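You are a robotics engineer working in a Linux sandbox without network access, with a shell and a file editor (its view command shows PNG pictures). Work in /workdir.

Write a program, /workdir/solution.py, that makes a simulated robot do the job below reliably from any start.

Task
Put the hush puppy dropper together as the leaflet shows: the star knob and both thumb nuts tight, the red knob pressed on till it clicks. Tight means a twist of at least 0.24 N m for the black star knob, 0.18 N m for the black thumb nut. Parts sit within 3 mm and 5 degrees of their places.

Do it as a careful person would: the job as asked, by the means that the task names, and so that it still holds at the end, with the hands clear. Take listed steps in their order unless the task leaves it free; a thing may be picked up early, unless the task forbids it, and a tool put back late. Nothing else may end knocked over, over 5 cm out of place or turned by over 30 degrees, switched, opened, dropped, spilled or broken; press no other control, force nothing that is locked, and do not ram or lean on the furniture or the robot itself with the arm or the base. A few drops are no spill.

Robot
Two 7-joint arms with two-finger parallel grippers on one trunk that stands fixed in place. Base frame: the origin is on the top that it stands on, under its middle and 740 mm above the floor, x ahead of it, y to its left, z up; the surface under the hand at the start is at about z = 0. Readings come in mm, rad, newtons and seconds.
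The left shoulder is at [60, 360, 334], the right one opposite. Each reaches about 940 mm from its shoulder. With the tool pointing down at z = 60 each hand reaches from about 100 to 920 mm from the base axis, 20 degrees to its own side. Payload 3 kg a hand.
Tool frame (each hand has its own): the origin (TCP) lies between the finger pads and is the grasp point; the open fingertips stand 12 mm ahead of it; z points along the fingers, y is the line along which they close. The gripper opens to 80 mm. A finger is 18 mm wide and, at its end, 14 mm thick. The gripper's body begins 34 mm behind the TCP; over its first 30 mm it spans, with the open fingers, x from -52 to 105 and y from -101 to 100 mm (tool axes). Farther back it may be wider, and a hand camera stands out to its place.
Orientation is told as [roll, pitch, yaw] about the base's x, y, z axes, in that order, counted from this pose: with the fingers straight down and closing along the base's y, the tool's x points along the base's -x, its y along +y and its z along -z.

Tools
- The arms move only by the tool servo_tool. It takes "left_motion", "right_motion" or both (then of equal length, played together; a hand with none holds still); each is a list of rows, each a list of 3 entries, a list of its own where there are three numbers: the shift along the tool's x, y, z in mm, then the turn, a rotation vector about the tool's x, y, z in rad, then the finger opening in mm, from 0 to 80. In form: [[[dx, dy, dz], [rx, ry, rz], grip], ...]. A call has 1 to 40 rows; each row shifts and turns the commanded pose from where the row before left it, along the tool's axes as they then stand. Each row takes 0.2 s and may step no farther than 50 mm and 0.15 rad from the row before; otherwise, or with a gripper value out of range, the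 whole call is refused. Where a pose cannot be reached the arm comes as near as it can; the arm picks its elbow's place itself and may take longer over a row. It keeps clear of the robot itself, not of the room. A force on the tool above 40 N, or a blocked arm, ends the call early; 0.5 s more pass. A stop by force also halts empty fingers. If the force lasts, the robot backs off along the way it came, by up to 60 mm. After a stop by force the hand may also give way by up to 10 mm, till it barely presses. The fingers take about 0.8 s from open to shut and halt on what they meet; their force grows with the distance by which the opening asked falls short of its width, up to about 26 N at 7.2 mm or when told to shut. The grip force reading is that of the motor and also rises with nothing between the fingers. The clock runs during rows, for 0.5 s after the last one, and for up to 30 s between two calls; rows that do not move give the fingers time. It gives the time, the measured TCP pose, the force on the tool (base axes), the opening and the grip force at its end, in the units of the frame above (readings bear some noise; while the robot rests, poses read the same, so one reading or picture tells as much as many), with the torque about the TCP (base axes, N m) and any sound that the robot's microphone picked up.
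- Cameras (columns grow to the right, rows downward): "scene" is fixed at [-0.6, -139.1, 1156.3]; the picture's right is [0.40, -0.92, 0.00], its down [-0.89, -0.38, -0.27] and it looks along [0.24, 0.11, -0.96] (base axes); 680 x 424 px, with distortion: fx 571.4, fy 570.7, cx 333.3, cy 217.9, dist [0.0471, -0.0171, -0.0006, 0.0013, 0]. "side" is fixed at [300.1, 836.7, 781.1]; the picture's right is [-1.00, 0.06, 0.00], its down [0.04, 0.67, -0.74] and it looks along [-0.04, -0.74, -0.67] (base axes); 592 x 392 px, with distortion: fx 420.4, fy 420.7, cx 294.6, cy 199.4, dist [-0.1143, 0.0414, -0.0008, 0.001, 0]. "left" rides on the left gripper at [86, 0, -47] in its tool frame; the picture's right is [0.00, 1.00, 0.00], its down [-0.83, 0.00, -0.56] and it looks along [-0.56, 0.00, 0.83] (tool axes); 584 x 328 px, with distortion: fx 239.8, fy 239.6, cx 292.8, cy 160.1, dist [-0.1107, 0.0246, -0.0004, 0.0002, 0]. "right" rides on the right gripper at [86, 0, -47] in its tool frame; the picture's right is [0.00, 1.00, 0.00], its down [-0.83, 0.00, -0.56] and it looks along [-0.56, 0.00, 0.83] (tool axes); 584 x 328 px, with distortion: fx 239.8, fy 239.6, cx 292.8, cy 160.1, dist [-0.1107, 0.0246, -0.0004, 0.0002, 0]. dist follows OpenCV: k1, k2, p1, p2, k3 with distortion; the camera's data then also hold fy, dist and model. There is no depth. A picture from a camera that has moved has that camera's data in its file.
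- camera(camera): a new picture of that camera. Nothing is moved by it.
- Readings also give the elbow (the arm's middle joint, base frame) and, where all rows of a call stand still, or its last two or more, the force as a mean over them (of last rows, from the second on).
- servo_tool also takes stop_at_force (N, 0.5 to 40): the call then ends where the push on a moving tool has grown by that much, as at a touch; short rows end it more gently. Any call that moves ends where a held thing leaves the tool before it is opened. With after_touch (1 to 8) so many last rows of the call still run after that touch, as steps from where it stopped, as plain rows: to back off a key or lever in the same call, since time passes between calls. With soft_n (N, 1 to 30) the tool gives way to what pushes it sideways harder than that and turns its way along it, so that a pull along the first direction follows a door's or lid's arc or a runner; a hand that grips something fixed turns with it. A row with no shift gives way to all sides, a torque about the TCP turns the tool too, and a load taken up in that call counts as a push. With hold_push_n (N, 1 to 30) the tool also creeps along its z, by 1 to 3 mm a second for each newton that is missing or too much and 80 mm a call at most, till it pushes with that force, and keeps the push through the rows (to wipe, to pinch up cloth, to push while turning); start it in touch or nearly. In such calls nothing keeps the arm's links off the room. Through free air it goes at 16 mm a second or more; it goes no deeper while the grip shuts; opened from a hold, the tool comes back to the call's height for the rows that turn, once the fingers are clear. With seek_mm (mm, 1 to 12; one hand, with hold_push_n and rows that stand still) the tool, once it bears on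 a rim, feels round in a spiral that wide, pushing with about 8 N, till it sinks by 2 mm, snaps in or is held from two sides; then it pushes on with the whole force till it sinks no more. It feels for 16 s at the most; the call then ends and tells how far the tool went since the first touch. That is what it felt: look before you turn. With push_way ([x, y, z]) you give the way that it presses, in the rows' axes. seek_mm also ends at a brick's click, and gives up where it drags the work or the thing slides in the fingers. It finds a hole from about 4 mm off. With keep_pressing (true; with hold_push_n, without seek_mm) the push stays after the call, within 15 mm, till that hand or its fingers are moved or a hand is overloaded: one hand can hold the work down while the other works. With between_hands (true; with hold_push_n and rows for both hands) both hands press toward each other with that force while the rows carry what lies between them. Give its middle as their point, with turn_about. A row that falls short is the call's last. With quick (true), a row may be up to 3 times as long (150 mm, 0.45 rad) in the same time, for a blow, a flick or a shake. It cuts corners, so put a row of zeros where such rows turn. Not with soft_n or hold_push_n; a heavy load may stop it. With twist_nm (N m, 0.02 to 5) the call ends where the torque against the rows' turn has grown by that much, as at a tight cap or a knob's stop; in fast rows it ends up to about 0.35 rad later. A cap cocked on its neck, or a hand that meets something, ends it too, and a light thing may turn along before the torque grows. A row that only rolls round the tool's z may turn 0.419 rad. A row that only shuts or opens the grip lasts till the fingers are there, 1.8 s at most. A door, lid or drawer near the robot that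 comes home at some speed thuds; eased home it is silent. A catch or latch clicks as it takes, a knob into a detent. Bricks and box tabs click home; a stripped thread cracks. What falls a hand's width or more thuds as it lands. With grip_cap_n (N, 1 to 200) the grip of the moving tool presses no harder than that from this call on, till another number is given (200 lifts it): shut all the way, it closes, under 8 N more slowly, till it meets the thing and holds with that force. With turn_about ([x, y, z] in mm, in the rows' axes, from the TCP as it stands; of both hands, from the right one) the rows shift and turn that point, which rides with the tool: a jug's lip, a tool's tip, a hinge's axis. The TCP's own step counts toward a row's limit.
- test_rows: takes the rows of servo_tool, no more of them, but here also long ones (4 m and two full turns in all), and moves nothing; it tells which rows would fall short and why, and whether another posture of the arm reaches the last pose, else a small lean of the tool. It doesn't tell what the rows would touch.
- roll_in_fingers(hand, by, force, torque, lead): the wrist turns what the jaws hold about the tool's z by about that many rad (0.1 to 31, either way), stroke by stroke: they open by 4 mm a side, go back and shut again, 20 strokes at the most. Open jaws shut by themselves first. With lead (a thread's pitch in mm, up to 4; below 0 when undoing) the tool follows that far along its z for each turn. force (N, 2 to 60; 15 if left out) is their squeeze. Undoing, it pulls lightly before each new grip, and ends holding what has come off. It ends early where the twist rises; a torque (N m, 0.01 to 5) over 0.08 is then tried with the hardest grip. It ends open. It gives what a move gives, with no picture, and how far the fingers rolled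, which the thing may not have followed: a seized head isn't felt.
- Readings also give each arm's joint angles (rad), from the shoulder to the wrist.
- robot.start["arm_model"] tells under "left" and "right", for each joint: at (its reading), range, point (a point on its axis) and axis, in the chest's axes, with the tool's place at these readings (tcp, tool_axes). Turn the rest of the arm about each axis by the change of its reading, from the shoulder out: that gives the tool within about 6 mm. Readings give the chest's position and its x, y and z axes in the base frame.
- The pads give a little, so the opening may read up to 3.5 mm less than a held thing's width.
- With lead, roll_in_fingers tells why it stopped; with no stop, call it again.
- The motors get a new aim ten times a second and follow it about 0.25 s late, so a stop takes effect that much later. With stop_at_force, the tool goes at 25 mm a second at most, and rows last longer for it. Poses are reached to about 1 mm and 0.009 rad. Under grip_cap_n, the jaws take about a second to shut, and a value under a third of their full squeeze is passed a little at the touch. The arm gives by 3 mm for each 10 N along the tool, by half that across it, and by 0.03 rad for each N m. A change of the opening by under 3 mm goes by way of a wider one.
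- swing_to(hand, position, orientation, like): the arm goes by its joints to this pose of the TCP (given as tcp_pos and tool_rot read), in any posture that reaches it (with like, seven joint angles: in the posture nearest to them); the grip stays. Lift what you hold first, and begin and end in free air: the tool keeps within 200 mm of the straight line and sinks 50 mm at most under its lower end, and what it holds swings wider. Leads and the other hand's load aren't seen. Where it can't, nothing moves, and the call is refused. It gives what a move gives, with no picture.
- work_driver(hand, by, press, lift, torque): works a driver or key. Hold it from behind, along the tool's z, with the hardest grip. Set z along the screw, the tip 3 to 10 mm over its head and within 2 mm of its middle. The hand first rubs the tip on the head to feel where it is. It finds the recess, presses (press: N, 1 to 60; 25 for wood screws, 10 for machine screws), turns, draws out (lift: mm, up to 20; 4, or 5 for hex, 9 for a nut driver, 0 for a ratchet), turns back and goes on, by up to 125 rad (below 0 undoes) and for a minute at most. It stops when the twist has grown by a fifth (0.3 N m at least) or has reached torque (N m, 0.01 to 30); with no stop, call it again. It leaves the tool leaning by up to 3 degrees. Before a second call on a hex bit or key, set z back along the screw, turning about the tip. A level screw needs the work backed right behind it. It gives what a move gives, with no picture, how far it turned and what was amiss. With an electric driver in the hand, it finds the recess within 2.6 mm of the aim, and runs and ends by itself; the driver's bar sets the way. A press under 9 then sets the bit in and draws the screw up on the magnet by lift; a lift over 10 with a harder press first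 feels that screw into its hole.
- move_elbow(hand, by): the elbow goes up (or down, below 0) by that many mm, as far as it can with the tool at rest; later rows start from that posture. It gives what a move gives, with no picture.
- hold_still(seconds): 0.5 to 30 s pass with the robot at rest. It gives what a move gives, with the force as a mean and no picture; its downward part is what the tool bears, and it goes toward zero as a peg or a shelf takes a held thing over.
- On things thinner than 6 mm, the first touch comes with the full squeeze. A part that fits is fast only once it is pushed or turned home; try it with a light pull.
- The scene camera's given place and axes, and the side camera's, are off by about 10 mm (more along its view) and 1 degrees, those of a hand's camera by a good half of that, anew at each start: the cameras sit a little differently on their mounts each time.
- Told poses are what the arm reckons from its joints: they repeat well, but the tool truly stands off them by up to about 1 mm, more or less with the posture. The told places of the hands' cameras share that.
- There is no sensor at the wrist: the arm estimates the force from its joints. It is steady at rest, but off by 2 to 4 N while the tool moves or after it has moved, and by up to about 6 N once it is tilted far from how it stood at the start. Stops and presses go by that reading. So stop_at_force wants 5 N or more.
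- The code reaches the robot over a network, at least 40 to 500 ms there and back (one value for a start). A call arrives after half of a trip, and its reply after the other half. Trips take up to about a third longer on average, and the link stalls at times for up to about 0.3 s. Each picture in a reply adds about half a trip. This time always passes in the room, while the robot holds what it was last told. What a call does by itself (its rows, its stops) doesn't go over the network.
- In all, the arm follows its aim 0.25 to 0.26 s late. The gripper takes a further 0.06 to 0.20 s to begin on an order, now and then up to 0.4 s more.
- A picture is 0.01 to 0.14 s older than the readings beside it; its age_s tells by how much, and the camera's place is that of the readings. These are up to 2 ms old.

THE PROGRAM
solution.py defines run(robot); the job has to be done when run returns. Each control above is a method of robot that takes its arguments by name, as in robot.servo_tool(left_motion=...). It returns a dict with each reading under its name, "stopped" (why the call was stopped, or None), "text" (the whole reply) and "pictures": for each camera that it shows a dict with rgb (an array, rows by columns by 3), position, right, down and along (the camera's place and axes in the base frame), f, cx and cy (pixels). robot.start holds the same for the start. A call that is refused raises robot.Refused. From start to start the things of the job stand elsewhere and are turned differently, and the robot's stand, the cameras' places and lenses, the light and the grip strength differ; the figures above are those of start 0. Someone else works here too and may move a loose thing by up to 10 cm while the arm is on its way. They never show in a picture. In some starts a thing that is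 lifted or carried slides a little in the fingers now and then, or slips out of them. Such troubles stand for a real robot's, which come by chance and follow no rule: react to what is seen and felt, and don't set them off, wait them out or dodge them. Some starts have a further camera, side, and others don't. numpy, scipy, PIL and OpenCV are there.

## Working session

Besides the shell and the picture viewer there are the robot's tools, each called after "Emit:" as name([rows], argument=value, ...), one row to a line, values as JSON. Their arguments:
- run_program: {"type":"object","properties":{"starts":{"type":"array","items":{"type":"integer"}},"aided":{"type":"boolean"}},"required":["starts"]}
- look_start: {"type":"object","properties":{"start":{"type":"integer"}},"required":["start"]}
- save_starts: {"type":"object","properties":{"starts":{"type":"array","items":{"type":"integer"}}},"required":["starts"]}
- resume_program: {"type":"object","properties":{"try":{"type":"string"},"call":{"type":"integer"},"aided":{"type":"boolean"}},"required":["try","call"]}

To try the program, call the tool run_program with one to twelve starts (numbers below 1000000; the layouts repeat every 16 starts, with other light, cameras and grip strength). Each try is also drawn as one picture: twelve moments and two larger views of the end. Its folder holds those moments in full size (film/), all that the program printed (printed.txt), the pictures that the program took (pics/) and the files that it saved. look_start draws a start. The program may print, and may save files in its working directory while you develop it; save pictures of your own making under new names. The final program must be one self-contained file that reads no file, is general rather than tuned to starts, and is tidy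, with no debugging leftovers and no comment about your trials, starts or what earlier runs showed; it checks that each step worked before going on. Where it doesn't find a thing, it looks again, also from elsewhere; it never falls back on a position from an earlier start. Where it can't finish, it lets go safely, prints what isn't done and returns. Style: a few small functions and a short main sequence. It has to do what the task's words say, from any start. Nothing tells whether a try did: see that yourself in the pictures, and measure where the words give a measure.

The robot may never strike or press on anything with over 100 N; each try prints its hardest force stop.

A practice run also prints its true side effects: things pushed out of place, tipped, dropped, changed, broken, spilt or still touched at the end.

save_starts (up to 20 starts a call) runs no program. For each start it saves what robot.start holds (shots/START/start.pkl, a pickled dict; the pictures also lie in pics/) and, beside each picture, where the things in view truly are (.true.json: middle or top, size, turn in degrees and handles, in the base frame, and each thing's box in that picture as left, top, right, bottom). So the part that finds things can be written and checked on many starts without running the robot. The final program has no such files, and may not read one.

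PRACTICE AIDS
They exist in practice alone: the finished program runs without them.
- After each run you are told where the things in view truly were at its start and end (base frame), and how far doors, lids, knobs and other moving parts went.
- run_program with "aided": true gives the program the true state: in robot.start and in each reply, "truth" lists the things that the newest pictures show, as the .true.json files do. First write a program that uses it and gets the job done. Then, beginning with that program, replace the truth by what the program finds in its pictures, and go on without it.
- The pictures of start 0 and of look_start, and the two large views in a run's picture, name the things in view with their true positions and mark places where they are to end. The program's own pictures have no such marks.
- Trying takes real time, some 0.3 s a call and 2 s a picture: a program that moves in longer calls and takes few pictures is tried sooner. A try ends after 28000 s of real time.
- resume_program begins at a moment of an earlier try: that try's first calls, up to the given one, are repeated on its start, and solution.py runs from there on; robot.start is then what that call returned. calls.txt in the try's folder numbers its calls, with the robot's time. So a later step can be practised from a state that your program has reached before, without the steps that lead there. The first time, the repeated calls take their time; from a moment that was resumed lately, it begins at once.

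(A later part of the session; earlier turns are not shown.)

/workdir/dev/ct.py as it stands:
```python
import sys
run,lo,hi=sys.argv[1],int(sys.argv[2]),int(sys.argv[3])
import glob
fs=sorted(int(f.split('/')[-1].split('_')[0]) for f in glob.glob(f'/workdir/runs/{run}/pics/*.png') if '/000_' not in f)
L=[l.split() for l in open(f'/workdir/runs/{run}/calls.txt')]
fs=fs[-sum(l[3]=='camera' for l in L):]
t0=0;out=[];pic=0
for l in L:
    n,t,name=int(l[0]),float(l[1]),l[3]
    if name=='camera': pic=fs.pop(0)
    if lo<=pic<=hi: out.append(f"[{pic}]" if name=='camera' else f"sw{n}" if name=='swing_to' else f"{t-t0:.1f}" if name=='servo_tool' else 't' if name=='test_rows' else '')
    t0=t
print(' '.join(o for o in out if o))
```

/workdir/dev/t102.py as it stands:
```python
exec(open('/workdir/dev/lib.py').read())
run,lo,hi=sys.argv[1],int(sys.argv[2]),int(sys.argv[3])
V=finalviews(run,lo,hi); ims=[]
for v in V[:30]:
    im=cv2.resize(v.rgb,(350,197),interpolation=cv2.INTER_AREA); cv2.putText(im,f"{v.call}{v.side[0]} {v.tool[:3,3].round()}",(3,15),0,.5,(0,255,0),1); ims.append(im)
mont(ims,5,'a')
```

View /workdir/v/a.png

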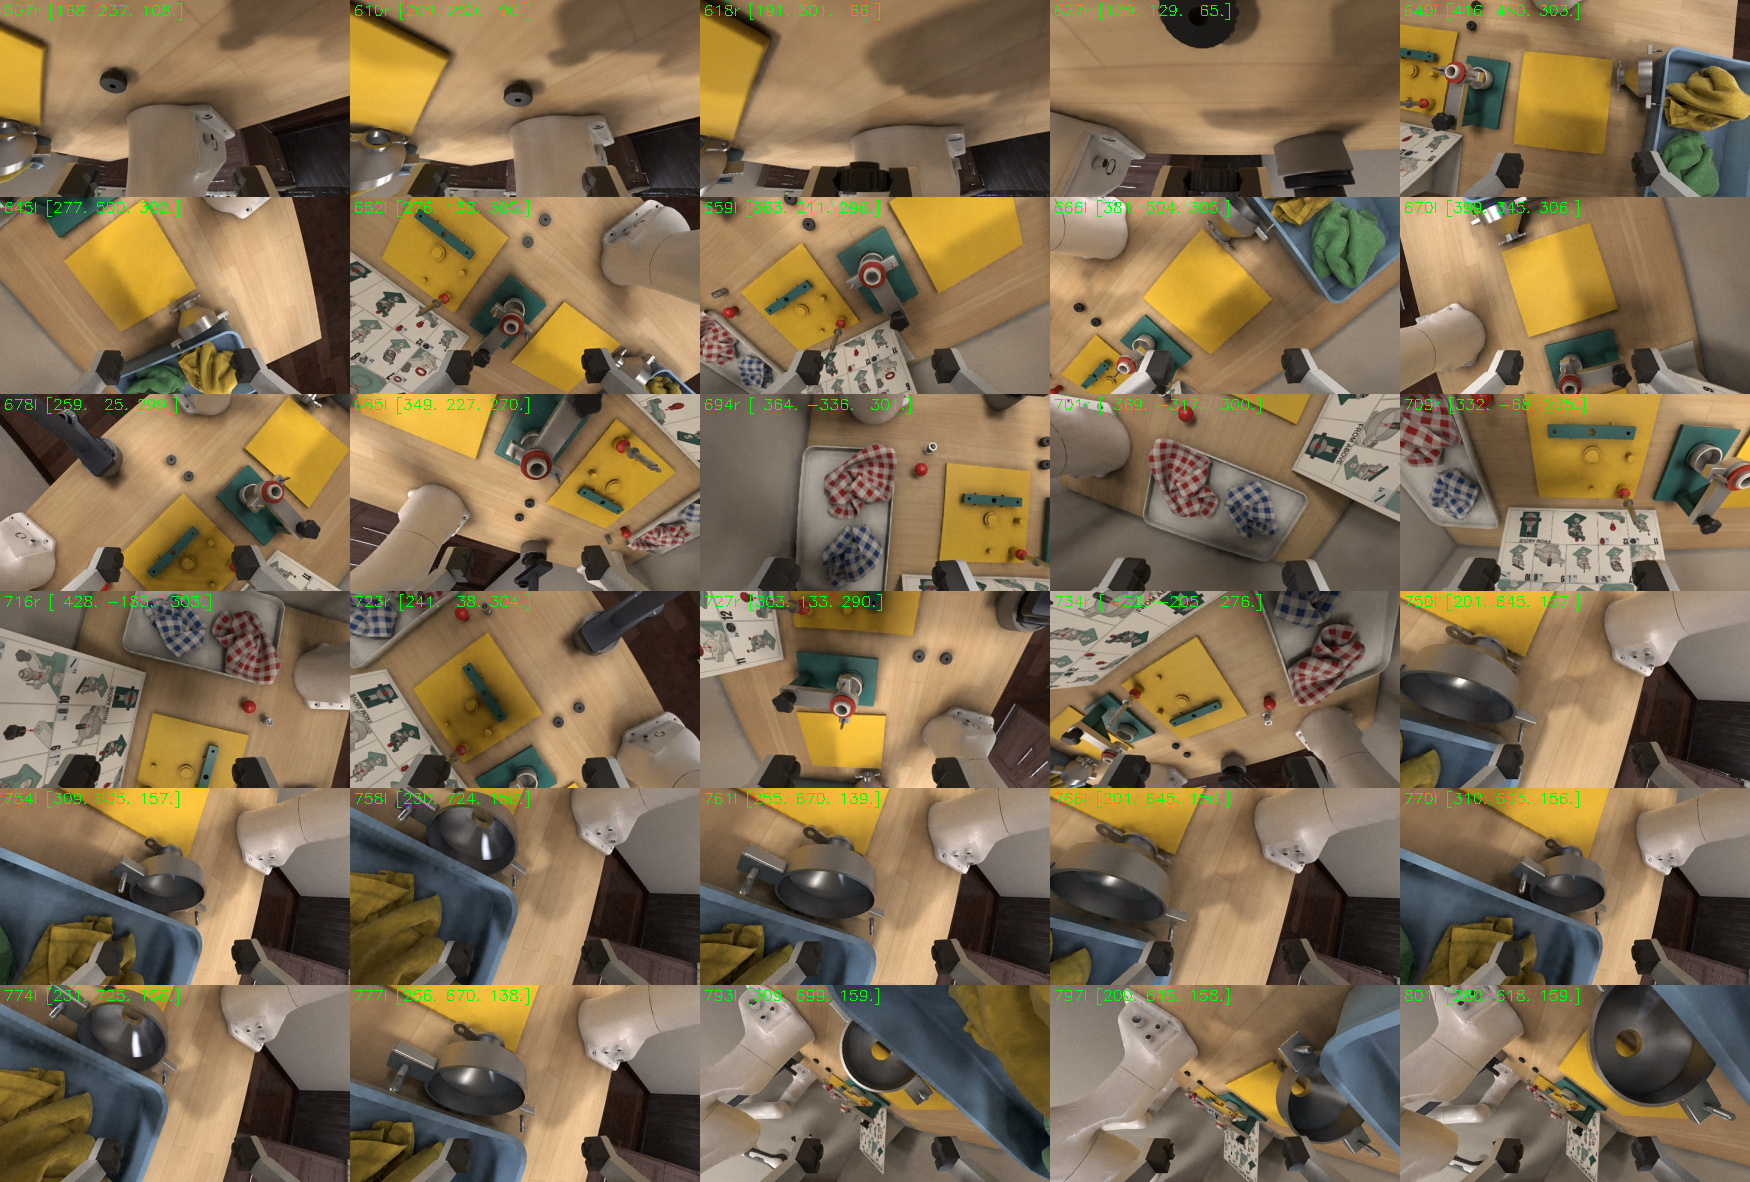

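```bash
cd /workdir && export OMP_NUM_THREADS=1 OPENBLAS_NUM_THREADS=1; python3 dev/ct.py 031_start135 170 340; echo; python3 dev/ct.py 031_start142 120 400; grep -h "REFUSED" runs/02[5-7]*/log.txt | cut -d' ' -f3- | cut -c1-70 | sort | uniq -c | sort -rn | head -5; grep -H "40 N\|passed" runs/02[5-7]*/log.txt | cut -c6-130 | head; python3 dev/t102.py 031_start142 135 330 >/dev/null
```

```text
[170] 1.2 [173] 1.4 1.2 2.2 1.3 2.0 t 1.2 [183] t 1.3 [187] 1.2 [190] 13.2 t t t t t t t t t t t t t t t 3.1 sw179 4.5 1.6 t 1.1 [216] t t t 1.5 [222] 1.2 [225] t 1.4 9.0 1.3 2.1 2.2 t t t t t 2.6 1.1 3.5 3.6 t t 1.1 [249] t 1.3 [253] 1.7 [256] t 1.7 3.1 1.5 1.5 1.8 [265] 2.1 t 3.2 sw233 3.5 0.9 t 1.1 [276] t 1.3 [280] 1.1 [283] 1.4 1.3 3.0 1.2 2.1 t 1.1 [293] t 1.3 [297] 1.2 [300] 3.5 t 3.1 sw266 3.1 1.5 t 1.1 [311] t 1.6 [315] t 1.3 [319] 1.2 [322] t 1.5 2.9 1.4 1.5 1.7 [331] 1.4 t 3.1 sw295 3.0 t 1.1 [340] t 1.3

[128] 29.2 t 3.2 sw107 3.1 1.6 t 1.2 [140] t 1.6 [144] t 1.4 [149] 1.2 [152] t 1.5 2.9 1.6 1.4 1.8 [161] 1.5 t 3.2 sw136 3.1 2.3 t 1.2 [172] 1.3 [175] 1.5 1.3 2.2 1.4 2.1 t 1.2 [185] t t 1.3 [190] 1.2 [194] 19.4 t 3.2 sw166 4.9 1.0 t 1.2 [205] t t t 1.5 [212] 1.6 [215] t t t t t t t 1.7 t 3.3 8.4 3.1 1.4 t t 1.2 [235] t 1.5 [239] 1.3 [242] t 1.6 2.9 1.6 1.5 1.8 [251] 1.4 t 3.2 sw218 3.1 1.0 t 1.4 [262] t 1.5 [266] 1.4 [269] 1.6 1.2 3.1 1.4 2.1 t 1.3 [279] t 1.4 [283] 1.2 [286] 3.9 t 3.2 sw251 3.3 1.3 t 1.2 [297] t 1.5 [301] t 1.4 [305] 1.4 [308] t 1.5 2.9 1.6 1.5 2.0 [317] 1.5 t 3.1 sw280 3.2 t 1.2 [326] t 1.4 [330] 1.5 [333] 1.7 1.4 2.1 1.3 2.2 t 1.2 [343] t 1.3 [347] 1.3 [350] 2.8 t 3.2 sw312 3.1 1.0 0.9 3.0 1.5 1.4 3.5 1.8 2.9 0.9 1.6 4.8 1.4 3.0 0.9 2.1 2.8 1.4 2.8 1.0 1.6 4.3 1.8 2.7 1.0 1.4 3.1 1.4 2.8 0.9 1.4 4.4 1.4 2.7 1.0 1.4 2.8 1.8 2.8 0.9 1.9 3.1 1.4 2.8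 0.9 1.5 2.8 1.9 2.8 0.9 1.5 3.1 1.4 2.7 1.0 1.9 3.9 1.4 1.0 0.9 1.4 1.3 1.4 2.2 t 1.2
      1 REFUSED swing_to it found no way there; nothing moved [420. 375. 187.]
      1 REFUSED swing_to it found no way there; nothing moved [352. 323. 194.]
      1 REFUSED swing_to it found no way there; nothing moved [316. 375. 187.]
      1 REFUSED swing_to it found no way there; nothing moved [296. 266. 190.]
      1 REFUSED swing_to it found no way there; nothing moved [236.  93. 223.]
025_start39/log.txt:[451 801] STOP servo_tool stopped in row 12 (right hand): the force on the tool passed its limit at 40 N 
026_start59/log.txt:[1416 2518] STOP servo_tool stopped in row 4 (right hand): the force on the tool passed its limit at 40 N
026_start67/log.txt:[457 652] STOP servo_tool stopped in row 4 (right hand): the force on the tool passed its limit at 40 N (
```

View /workdir/v/a.png

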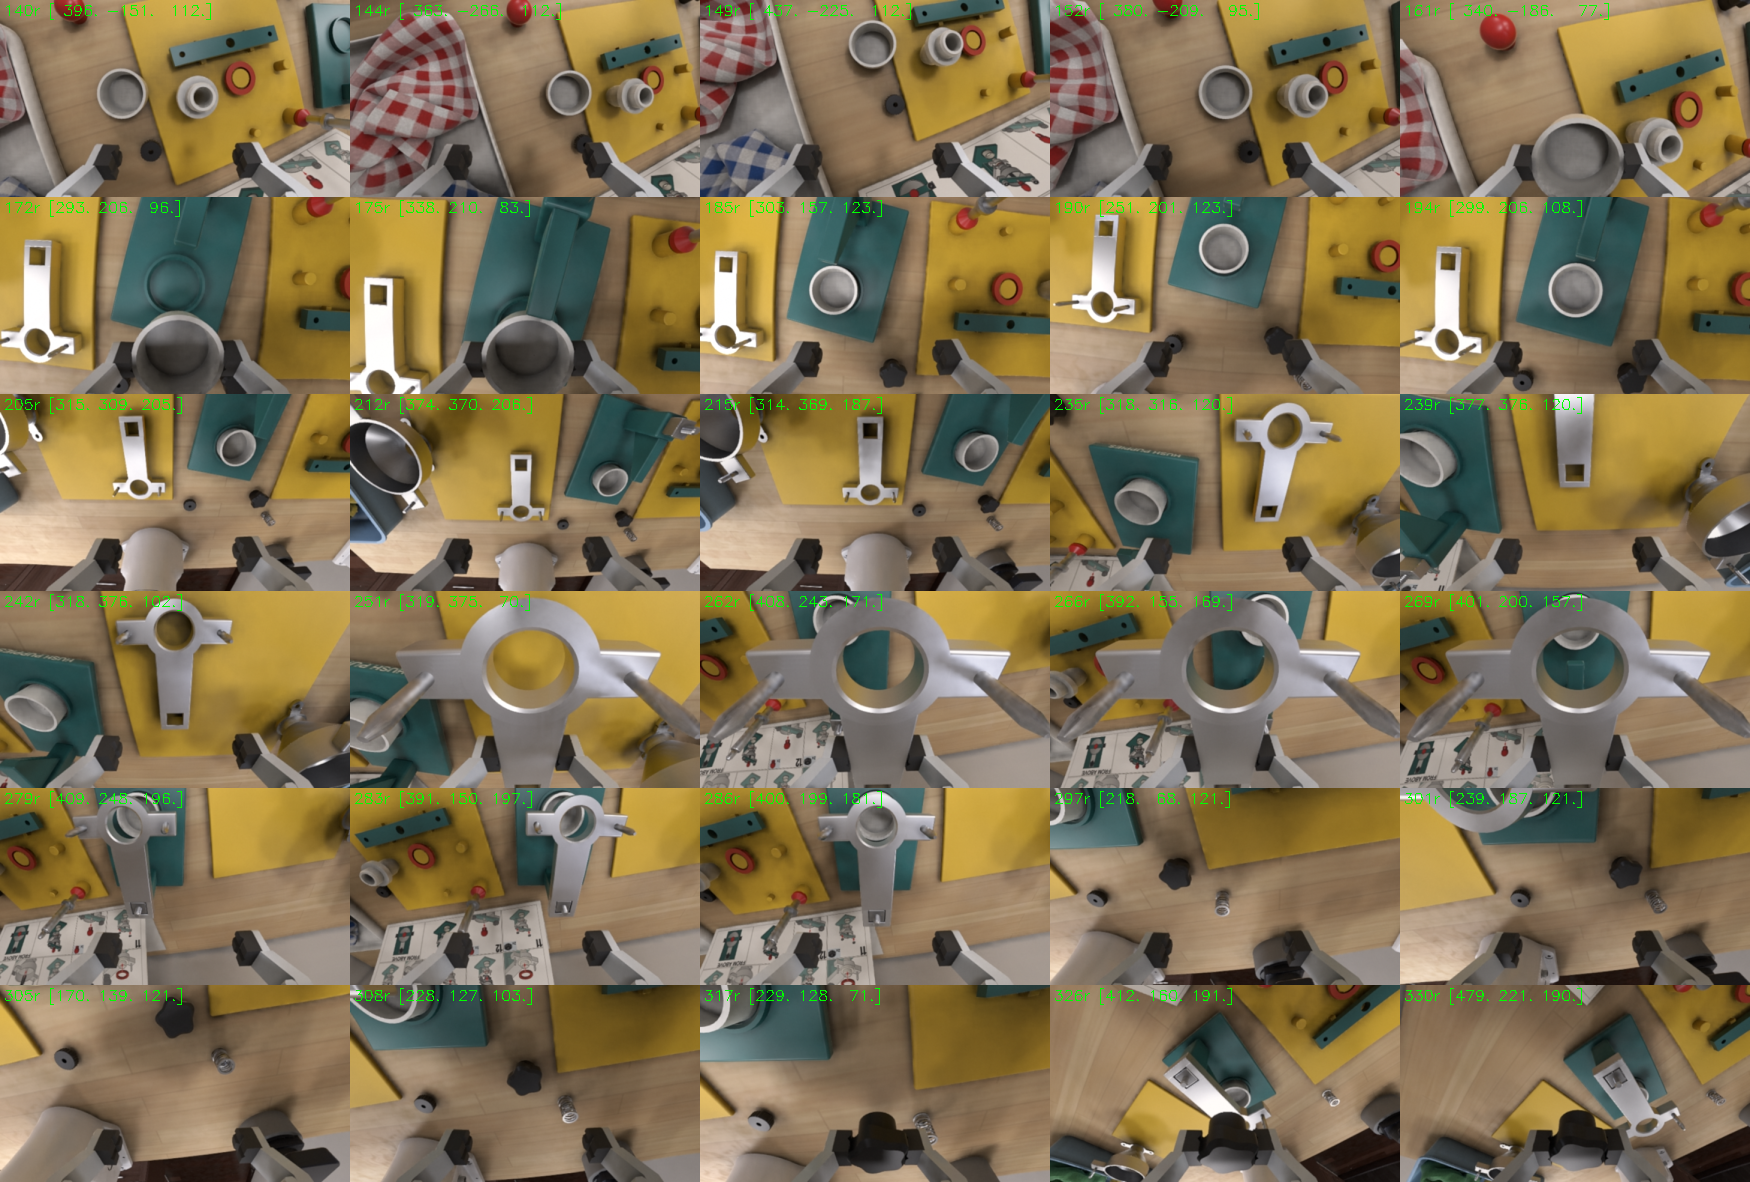

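```bash
cd /workdir && cmp solution.py dev/old/solution_031.py && echo same && wc -l solution.py && grep -nE "open\(|imwrite|pickle|truth|\.save\(|start[0-9]|DEBUG|TODO" solution.py | head; ls
```

```text
same
1925 solution.py
build.sh
dev
pics
runs
shots
solution.py
src
start0
tab.py
v
```

```bash
cd /workdir && sed -n 1,420p solution.py
```

```text
"""Assembles the hush puppy dropper in the order of its leaflet.

The hand cameras are calibrated on a survey of the table. Parts are found by fitting
their shapes to the pictures, and are measured again before each grasp, in the hand
and once seated. Lengths are in mm, angles in rad, poses are 4 x 4 matrices.
"""
from collections import namedtuple
from functools import cache, cached_property
from itertools import combinations, product

import cv2
import numpy as np
from scipy import ndimage
from scipy.optimize import least_squares
from scipy.spatial import cKDTree
from scipy.spatial.distance import cdist
from scipy.spatial.transform import Rotation
from scipy.special import expit

X, Y, Z = np.eye(3)
DOWN = np.diag([-1.0, 1.0, -1.0, 1.0])
norm = np.linalg.norm


class Setback(Exception):
    """An action did not have the intended result."""


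class Refusal(Setback):
    """The robot did not take an order."""


def cheapest(options):
    """Of tuples that begin with a cost, the cheapest."""
    return min(options, key=lambda option: option[0])


def ranked(options):
    """Tuples that begin with a score, the highest first."""
    return sorted(options, key=lambda option: -option[0])


# ---------------------------------------------------------------- geometry

def frame(axes, origin):
    axes, origin = np.asarray(axes, float), np.asarray(origin, float)
    pose = np.zeros(np.broadcast_shapes(axes.shape[:-2], origin.shape[:-1]) + (4, 4))
    pose[..., :3, :3], pose[..., :3, 3], pose[..., 3, 3] = axes, origin, 1
    return pose


def shift(offset):
    return frame(np.eye(3), offset)


def turn(vector, about=(0, 0, 0)):
    axes = Rotation.from_rotvec(vector).as_matrix()
    return frame(axes, about - axes @ about)


def turn_vector(pose):
    return Rotation.from_matrix(pose[..., :3, :3]).as_rotvec()


def inverse(pose):
    return np.linalg.inv(pose)


def apply(pose, points):
    return np.asarray(points) @ pose[:3, :3].T + pose[:3, 3]


def unit(vectors):
    return vectors / np.maximum(norm(vectors, axis=-1, keepdims=True), 1e-9)


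def angles(count):
    return np.arange(count) * 2 * np.pi / count


def lean(pose):
    """The angle between a pose's z axis and the vertical."""
    return np.arccos(np.clip(pose[..., 2, 2], -1, 1))


def between(start, end, fractions):
    """Poses on the straight way from start to end."""
    fractions = np.asarray(fractions)[..., None]
    poses = start @ turn(fractions * turn_vector(inverse(start) @ end))
    poses[..., :3, 3] += fractions * (end[:3, 3] - start[:3, 3])
    return poses


def steps(start, end, length, angle):
    """The way from start to end, cut into steps of at most this length and angle."""
    change = inverse(start) @ end
    count = int(max(norm(change[:3, 3]) / length, norm(turn_vector(change)) / angle)) + 1
    return between(start, end, np.arange(1, count + 1) / count)


# ---------------------------------------------------------------- shapes

def circle(radius, turns=angles(36)):
    return np.column_stack([radius * np.cos(turns), radius * np.sin(turns)])


def rectangle(x0, x1, y0, y1):
    return np.array([(x0, y0), (x1, y0), (x1, y1), (x0, y1)], float)


def loft(*levels):
    """A solid through counter-clockwise outlines, given as (outline, z) from the bottom up."""
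    return np.array([np.column_stack([outline, np.full(len(outline), z)]) for outline, z in levels])


def prism(outline, z0, z1):
    return loft((outline, z0), (outline, z1))


def block(x0, x1, y0, y1, z0, z1):
    return prism(rectangle(x0, x1, y0, y1), z0, z1)


def bevelled(x0, x1, y0, y1, z0, z1, bevel):
    inner = rectangle(x0 + bevel, x1 - bevel, y0 + bevel, y1 - bevel).repeat(2, axis=0)
    out = -np.roll(circle(bevel, angles(4)).repeat(2, axis=0), -1, axis=0)
    return loft((inner + out / 100, z0), (inner + out, z0 + bevel), (inner + out, z1 - bevel), (inner + out / 100, z1))


def turned(*profile, at=(0, 0)):
    return loft(*[(circle(radius) + at, z) for radius, z in profile])


def edge_pieces(solid, outward):
    """Short pieces of a solid's edges: middle, extent and the normals of both faces."""
    around, upward = np.roll(solid, -1, 1) - solid, np.diff(solid, axis=0)
    sides = outward * unit(np.cross(around[:-1] + around[1:], upward))
    cap = np.broadcast_to(Z, sides[:1].shape)
    faces = np.concatenate([-cap, sides, cap])
    edges = np.concatenate([np.stack([solid, around, faces[:-1], faces[1:]], 2),
                            np.stack([solid[:-1], upward, np.roll(sides, 1, 1), sides], 2)])
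    for start, extent, first, second in edges.reshape(-1, 4, 3):
        count = int(norm(extent) / 2.5) + 1
        for index in range(count):
            yield start + extent * (index + 0.5) / count, extent / count, first, second


class Shape:
    """A rigid shape: its edges, the 1 mm cells that it fills and points on its surface."""

    def __init__(self, *solids, hollows=()):
        corners = np.concatenate([solid.reshape(-1, 3) for solid in solids])
        self.low = np.floor(corners.min(0)) - 1
        self.cells = np.zeros(np.ceil(corners.max(0) - self.low).astype(int) + 1, bool)
        for solid, filled in [(s, True) for s in solids] + [(h, False) for h in hollows]:
            self._fill(solid, filled)
        self.edges = self._exposed([piece for solid in solids for piece in edge_pieces(solid, 1)]
                                   + [piece for hollow in hollows for piece in edge_pieces(hollow, -1)])
        self.centre = np.argwhere(self.cells).mean(0) + self.low + 0.5
        self.radius = norm(corners - self.centre, axis=1).max()
        skin = np.argwhere(self.cells & ~ndimage.binary_erosion(self.cells))
        skin = np.random.default_rng(0).permutation(skin)
        self.skin = skin[np.sort(np.unique(skin // 4, axis=0, return_index=True)[1])] + self.low + 0.5

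    def _fill(self, solid, filled):
        solid = solid - self.low
        for lower, upper in zip(solid, solid[1:]):
            for level in range(round(lower[0, 2]), round(upper[0, 2])):
                share = np.clip((level + 0.5 - lower[0, 2]) / (upper[0, 2] - lower[0, 2]), 0, 1)
                outline = 5 * (lower + share * (upper - lower))[:, 1::-1]
                fine = np.zeros(5 * np.array(self.cells.shape[:2]), np.uint8)
                cv2.fillPoly(fine, [outline.astype(np.int32)], 1)
                self.cells[fine[2::5, 2::5] > 0, level] = filled

    def _exposed(self, pieces):
        """The edge pieces that are not buried, each with a point in the air beside it."""
        middle, extent, first, second = np.array(pieces).transpose(1, 0, 2)
        first[self.contains(middle + 1.2 * unit(first + second))] *= -1
        beside = middle + 1.2 * unit(first + second)
        return np.array([middle, extent, first, second, beside])[:, ~self.contains(beside)]

    def contains(self, points):
        index = np.moveaxis((points - self.low).astype(np.int32), -1, 0)
        return self.cells.ravel()[np.ravel_multi_index(index, self.cells.shape, mode="clip")]

    def hides(self, points, eye):
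        """Which points cannot be seen from the eye; both are given in the shape's frame."""
        ways = unit(eye - points)
        nearest = ((self.centre - points) * ways).sum(1)
        near = norm(points + np.maximum(nearest, 0)[:, None] * ways - self.centre, axis=1) < self.radius
        along = np.maximum(nearest[near] - self.radius, 0)[:, None] + np.arange(0, 2 * self.radius, 2.0)
        near[near] = self.contains(points[near, None] + along[..., None] * ways[near, None]).any(1)
        return near


def arm_outline():
    half = np.vstack([circle(26, np.linspace(-1.48, -0.39, 7)), [(49.6, -9.8), (49.6, 9.8)],
                      circle(26, np.linspace(0.39, 0.82, 3)), [(17.7, 123.6)]])
    return np.vstack([half, half[::-1] * (-1, 1)])


def star_outline(mean_radius, lobe):
    return circle(mean_radius + lobe * np.cos(5 * angles(60)), angles(60))


def ball_profile(radius, height):
    return [(radius * np.cos(a), height + radius * np.sin(a)) for a in np.linspace(-0.86, 1.25, 11)]


SHAPES = {
    "stand": Shape(
        bevelled(-65, 65, -60, 130, 0, 16, 1.5), bevelled(-15, 15, 90, 120, 12, 88, 1.8),
        block(-9.8, 9.8, 95.2, 114.8, 88, 103.4), turned((3.8, 103), (3.8, 116.2), (2.8, 117.2), at=(0, 105)),
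        loft((rectangle(-7, 7, 89, 90), 41), (rectangle(-7, 7, 28, 90), 80), (rectangle(-7, 7, 28, 90), 88)),
        turned((34, 16), (34, 20.5)), hollows=[turned((28, 16), (31, 20.5))]),
    "cup": Shape(turned((26.5, 0), (28.5, 26)), hollows=[turned((23.7, 3), (25.4, 26))]),
    "arm": Shape(
        prism(arm_outline(), 0, 16), *[turned((2.7, 16), (2.7, 38), (1.2, 44), at=(x, 0)) for x in (-38.8, 38.8)],
        hollows=[turned((16.6, 0), (16.6, 15), (17.6, 16)), block(-10.6, 10.6, 94.4, 115.6, 0, 16)]),
    "star knob": Shape(
        turned((13.5, 0), (13.5, 15.5)),
        loft((star_outline(17.8, 2.05), 15.5), (star_outline(17.8, 2.05), 24.5), (star_outline(14.95, 1.45), 28)),
        hollows=[turned((4.3, 0), (4.3, 15))]),
    "nozzle": Shape(
        turned((12.7, 0), (15.9, 10), (15.9, 34), (23, 34), (23, 42), (15, 42), (15, 53), (13.4, 56)),
        hollows=[turned((9, 0), (10.2, 56))]),
    "ring": Shape(turned((23.5, 0), (23.5, 5)), hollows=[turned((15.5, 0), (15.5, 5))]),
    "hopper": Shape(
        turned((24, 0), (24, 6), (19.5, 6), (19.5, 14), (52, 50), (52, 80)),
        block(51, 82, -13, 13, 68, 80), block(-82, -51, -13, 13, 68, 80), block(-38, 38, -7, 7, 0, 6),
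        *[turned((3, 80), (3, 103), at=(x, 0)) for x in (-69, 69)],
        *[turned((8, 0), (8, 6), at=(x, 0)) for x in (-38.8, 38.8)],
        hollows=[turned((15.6, 0), (15.6, 15), (49, 51), (49, 80))]),
    "plunger": Shape(turned((6, 0), (9, 6), (9, 18), (14, 19), (14, 26), (7, 34), (6, 34), (6, 55), (10.5, 55),
                            (10.5, 59), (6, 59), (6, 116), (3.5, 116), (3.5, 125), (2, 128))),
    "spring": Shape(turned((9.7, 0), (9.7, 32.5)), hollows=[turned((7.2, 0), (7.2, 32.5))]),
    "bridge": Shape(block(-82, 82, -12, 12, 0, 10),
                    hollows=[turned((r, 0), (r, 10), at=(x, 0)) for x, r in ((-69, 3.6), (0, 6.7), (69, 3.6))]),
    "thumb nut": Shape(turned((8.7, 0), (8.7, 4), (13.6, 4), (13.8, 9), (13.3, 14)),
                       hollows=[turned((3.3, 0), (3.3, 14))]),
    "red knob": Shape(turned((10.4, 0), *ball_profile(16, 22.4)), hollows=[turned((3.7, 0), (3.7, 13))]),
    "pegs": Shape(
        turned((19, 0), (19, 7)), turned((7, 0), (7, 20), at=(0, 80)), turned((6, 0), (6, 12), at=(90, 0)),
        turned((14, 0), (14, 18), at=(85, 80)), *[block(-68, -32, y - 4, y + 4, 0, 8) for y in (-43, 33)]),
    "pads": Shape(block(-7.9, 8.7, 39.7, 49.3, -5, 9.9), block(-7.9, 8.7, -49.3, -39.7, -5, 9.9)),
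    "finger": Shape(loft((rectangle(-13, 13, 10, 29), -40), (rectangle(-13, 13, 10, 29), -24),
                         (rectangle(-10.5, 10.5, -2, 19), -9), (rectangle(-10, 10, -2, 16), 13))),
}
REVERSIBLE = ("ring", "spring", "bridge")


class Part:
    """A thing of a known kind at a pose."""

    def __init__(self, kind, pose):
        self.kind, self.shape, self.pose = kind, SHAPES[kind], pose

    @property
    def centre(self):
        return apply(self.pose, self.shape.centre)

    @property
    def skin(self):
        return apply(self.pose, self.shape.skin)

    def moved(self, change):
        return Part(self.kind, change @ self.pose)

    def hides(self, points, eye):
        back = inverse(self.pose)
        return self.shape.hides(apply(back, points + 3 * unit(eye - points)), apply(back, eye))


def move(parts, change):
    for part in parts:
        part.pose = change @ part.pose


# ---------------------------------------------------------------- pictures

MOUNT = frame([[0, -0.8273, -0.5618], [1, 0, 0], [0, -0.5618, 0.8273]], [86, 0, -47])


def sample(image, pixels):
    """An image's values at (..., 2) pixel positions; zero outside of it."""
    count = pixels.size // 2
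    where = np.zeros((int(count ** 0.5) + 1,) * 2 + (2,), np.float32)
    where.reshape(-1, 2)[:count] = pixels.reshape(-1, 2)
    values = cv2.remap(image, where, None, cv2.INTER_LINEAR).reshape(where.size // 2, -1)
    return values[:count].reshape(pixels.shape[:-1] + image.shape[2:])


class View:
    """A hand camera's picture, with the tool pose, finger opening and load with which it was taken."""

    def __init__(self, picture, tool, opening, mount, cast=0, load=None):
        self.picture, self.tool, self.opening, self.cast, self.load = picture, tool, opening, cast, load
        self.rgb = np.asarray(picture["rgb"], np.uint8)
        self.pose = tool @ mount
        self.eye = self.pose[:3, 3]
        self.focal = np.array([picture["f"], picture.get("fy", picture["f"])])
        self.middle = np.array([picture["cx"], picture["cy"]])
        self.distortion = picture.get("dist", [0] * 5)

    def _distort(self, plane):
        k1, k2, p1, p2, k3 = self.distortion
        x, y = plane[..., 0], plane[..., 1]
        square = np.minimum(x * x + y * y, 4)
        scale = 1 + square * (k1 + square * (k2 + square * k3)) + 2 * (p1 * y + p2 * x)
        return np.stack([x * scale + p2 * square, y * scale + p1 * square], -1)

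    def project(self, points):
        local = (points - self.eye) @ self.pose[:3, :3]
        plane = np.clip(local[..., :2] / np.maximum(local[..., 2:], 1e-3), -9, 9)
        return self._distort(plane) * self.focal + self.middle

    def rays(self, pixels):
        """The pixels' directions in the camera's axes."""
        plane = wanted = (pixels - self.middle) / self.focal
        for _ in range(12):
            plane = plane + wanted - self._distort(plane)
        return np.column_stack([plane, np.ones(len(plane))])

    def cover(self, *clouds):
        """A mask of the convex outlines of point clouds."""
        mask = np.zeros(self.rgb.shape[:2], np.uint8)
        for cloud in clouds:
            cv2.fillConvexPoly(mask, cv2.convexHull(self.project(cloud).round().astype(np.int32)), 1)
        return mask

    @cached_property
    def clear(self):
        """1 where the picture is not taken up by the hand's own fingers or its load."""
        finger, sides = SHAPES["finger"].skin, () if self.opening is None else (1, -1)
        slices = [(finger[abs(finger[:, 2] - z) < 9] + self.opening / 2 * Y) * (1, side, 1)
                  for z in range(-35, 15, 8) for side in sides] + ([self.load.skin] if self.load else [])
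        return np.pad(1 - self.cover(*[apply(self.tool, cloud) for cloud in slices])[3:-3, 3:-3], 3)

    @cached_property
    def slopes(self):
        """The colour gradients along columns and rows, relative to the local brightness."""
        smooth = cv2.GaussianBlur(self.rgb.astype(np.float32), (0, 0), 0.7)
        level = cv2.GaussianBlur(smooth.mean(2), (0, 0), 4)[..., None] + 30
        return [cv2.Scharr(smooth, -1, *order, scale=1 / 32) / level for order in ((1, 0), (0, 1))]

    def shades(self):
        """The logarithms of red, green and blue, less the camera's cast."""
        return (np.log(cv2.GaussianBlur(self.rgb.astype(np.float32), (0, 0), 0.8) + 12) - self.cast).transpose(2, 0, 1)

    @cached_property
    def colours(self):
        """How far each pixel (0 to 255) has each colour, judged against the wood of the table."""
        r, g, b = self.shades()
        wooden = (abs(r - b - 0.45) < 0.2) & (r - g < 0.35) & (r > np.percentile(r, 30))
        warmth, level = np.median(np.append((r - b)[wooden], 0.4)), np.percentile(r, 70)
        red, teal, yellow = expit((r - g - 0.47) / 0.04), expit((g - r - 0.14) / 0.03), expit((g - b - 0.5) / 0.05)
        warm, dark = expit((r - b - 0.65 * warmth) / 0.025), expit((level - g - 0.62) / 0.1)
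        plain = (1 - red) * (1 - teal)
        ground = plain * warm * expit((g - level + 1) / 0.1)
        shares = {"red": red, "teal": teal, "yellow": plain * yellow, "ground": ground,
                  "steel": (plain - ground) * expit((r - b + 0.15) / 0.025),
                  "white": plain * (1 - warm) * (1 - dark), "black": plain * dark * (1 - yellow)}
        return {name: (255 * share).astype(np.uint8) for name, share in shares.items()}

    @cached_property
    def edge_maps(self):
        """Nearness (0 to 255) to an edge, for eight directions, stacked one above the other."""
        maps, (du, dv) = [], self.slopes
        for nu, nv in circle(1, angles(16)[:8]).astype(np.float32):
            strength = np.maximum(norm(du * nu + dv * nv, axis=-1) - norm(du * nv - dv * nu, axis=-1), 0)
            distinct = (255 * strength ** 2 / (strength ** 2 + 0.07 ** 2)).astype(np.uint8)
            maps.append(cv2.GaussianBlur(cv2.dilate(distinct, np.ones((3, 3))), (0, 0), 1.2) * self.clear)
        return np.vstack(maps)

    def sees(self, points):
        return sample(self.clear, self.project(points)) > 0

    def contrast(self, pixels, normals):
        """The strength of edges that run across the normals at these pixels."""
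        du, dv = (sample(slope, pixels) for slope in self.slopes)
        nu, nv = normals[..., :1], normals[..., 1:]
        return np.maximum(norm(du * nu + dv * nv, axis=-1) - norm(du * nv - dv * nu, axis=-1), 0)

    def outline(self, part, others=(), most=500):
        """A part's visible edges: points, pixels, normals in the picture and weights."""
        middle, extent, first, second, beside = part.shape.edges
        eye = apply(inverse(part.pose), self.eye)
        facing = [((eye - middle) * face).sum(1) > 0 for face in (first, second)]
        rim = facing[0] != facing[1]
        keep = np.flatnonzero(rim | facing[0] & ((first * second).sum(1) < 0.8))
        keep = keep[::len(keep) // most + 1]
        keep = keep[~part.shape.hides(beside[keep], eye)]
        for other in others:
            if other is not part:
                keep = keep[~other.hides(apply(part.pose, middle[keep]), self.eye)]
        keep = keep[self.sees(apply(part.pose, middle[keep]))]
        points = apply(part.pose, middle[keep])
        pixels = self.project(points)
        along = 10 * (self.project(apply(part.pose, middle[keep] + extent[keep] / 10)) - pixels)
        weights = np.minimum(norm(along, axis=1), 4) * np.where(rim[keep], 1, 0.5)
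        return points, pixels, unit(along)[:, ::-1] * (1, -1), weights

    def nearest_edges(self, pixels, normals, reach):
        """How far along the normals the picture's edges lie, and how distinct they are (0 to 1)."""
        offsets = np.arange(-reach - 0.5, reach + 0.6, 0.5)
        profile = self.contrast(pixels[:, None] + offsets[:, None] * normals[:, None], normals[:, None])
        before, here, after = profile[:, :-2], profile[:, 1:-1], profile[:, 2:]
        places = offsets[1:-1] + 0.25 * (after - before) / np.maximum(2 * here - before - after, 1e-6)
        distinct = here ** 2 / (here ** 2 + 0.05 ** 2) * (here >= before) * (here > after)
        best = np.arange(len(pixels)), (distinct * here ** 0.3 / (1 + (2 * places / reach) ** 2)).argmax(1)
        return np.clip(places[best], -reach, reach), distinct[best]


# ---------------------------------------------------------------- measuring

def edge_equations(parts, views, others, pivot, reach):
    """For each visible edge piece: its pixel motion per shift and turn, its miss, distinctness and weight."""
    rows = [np.zeros((0, 9))]
    for view, part in product(views, parts):
        points, pixels, normals, weights = view.outline(part, [*parts, *others])
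```

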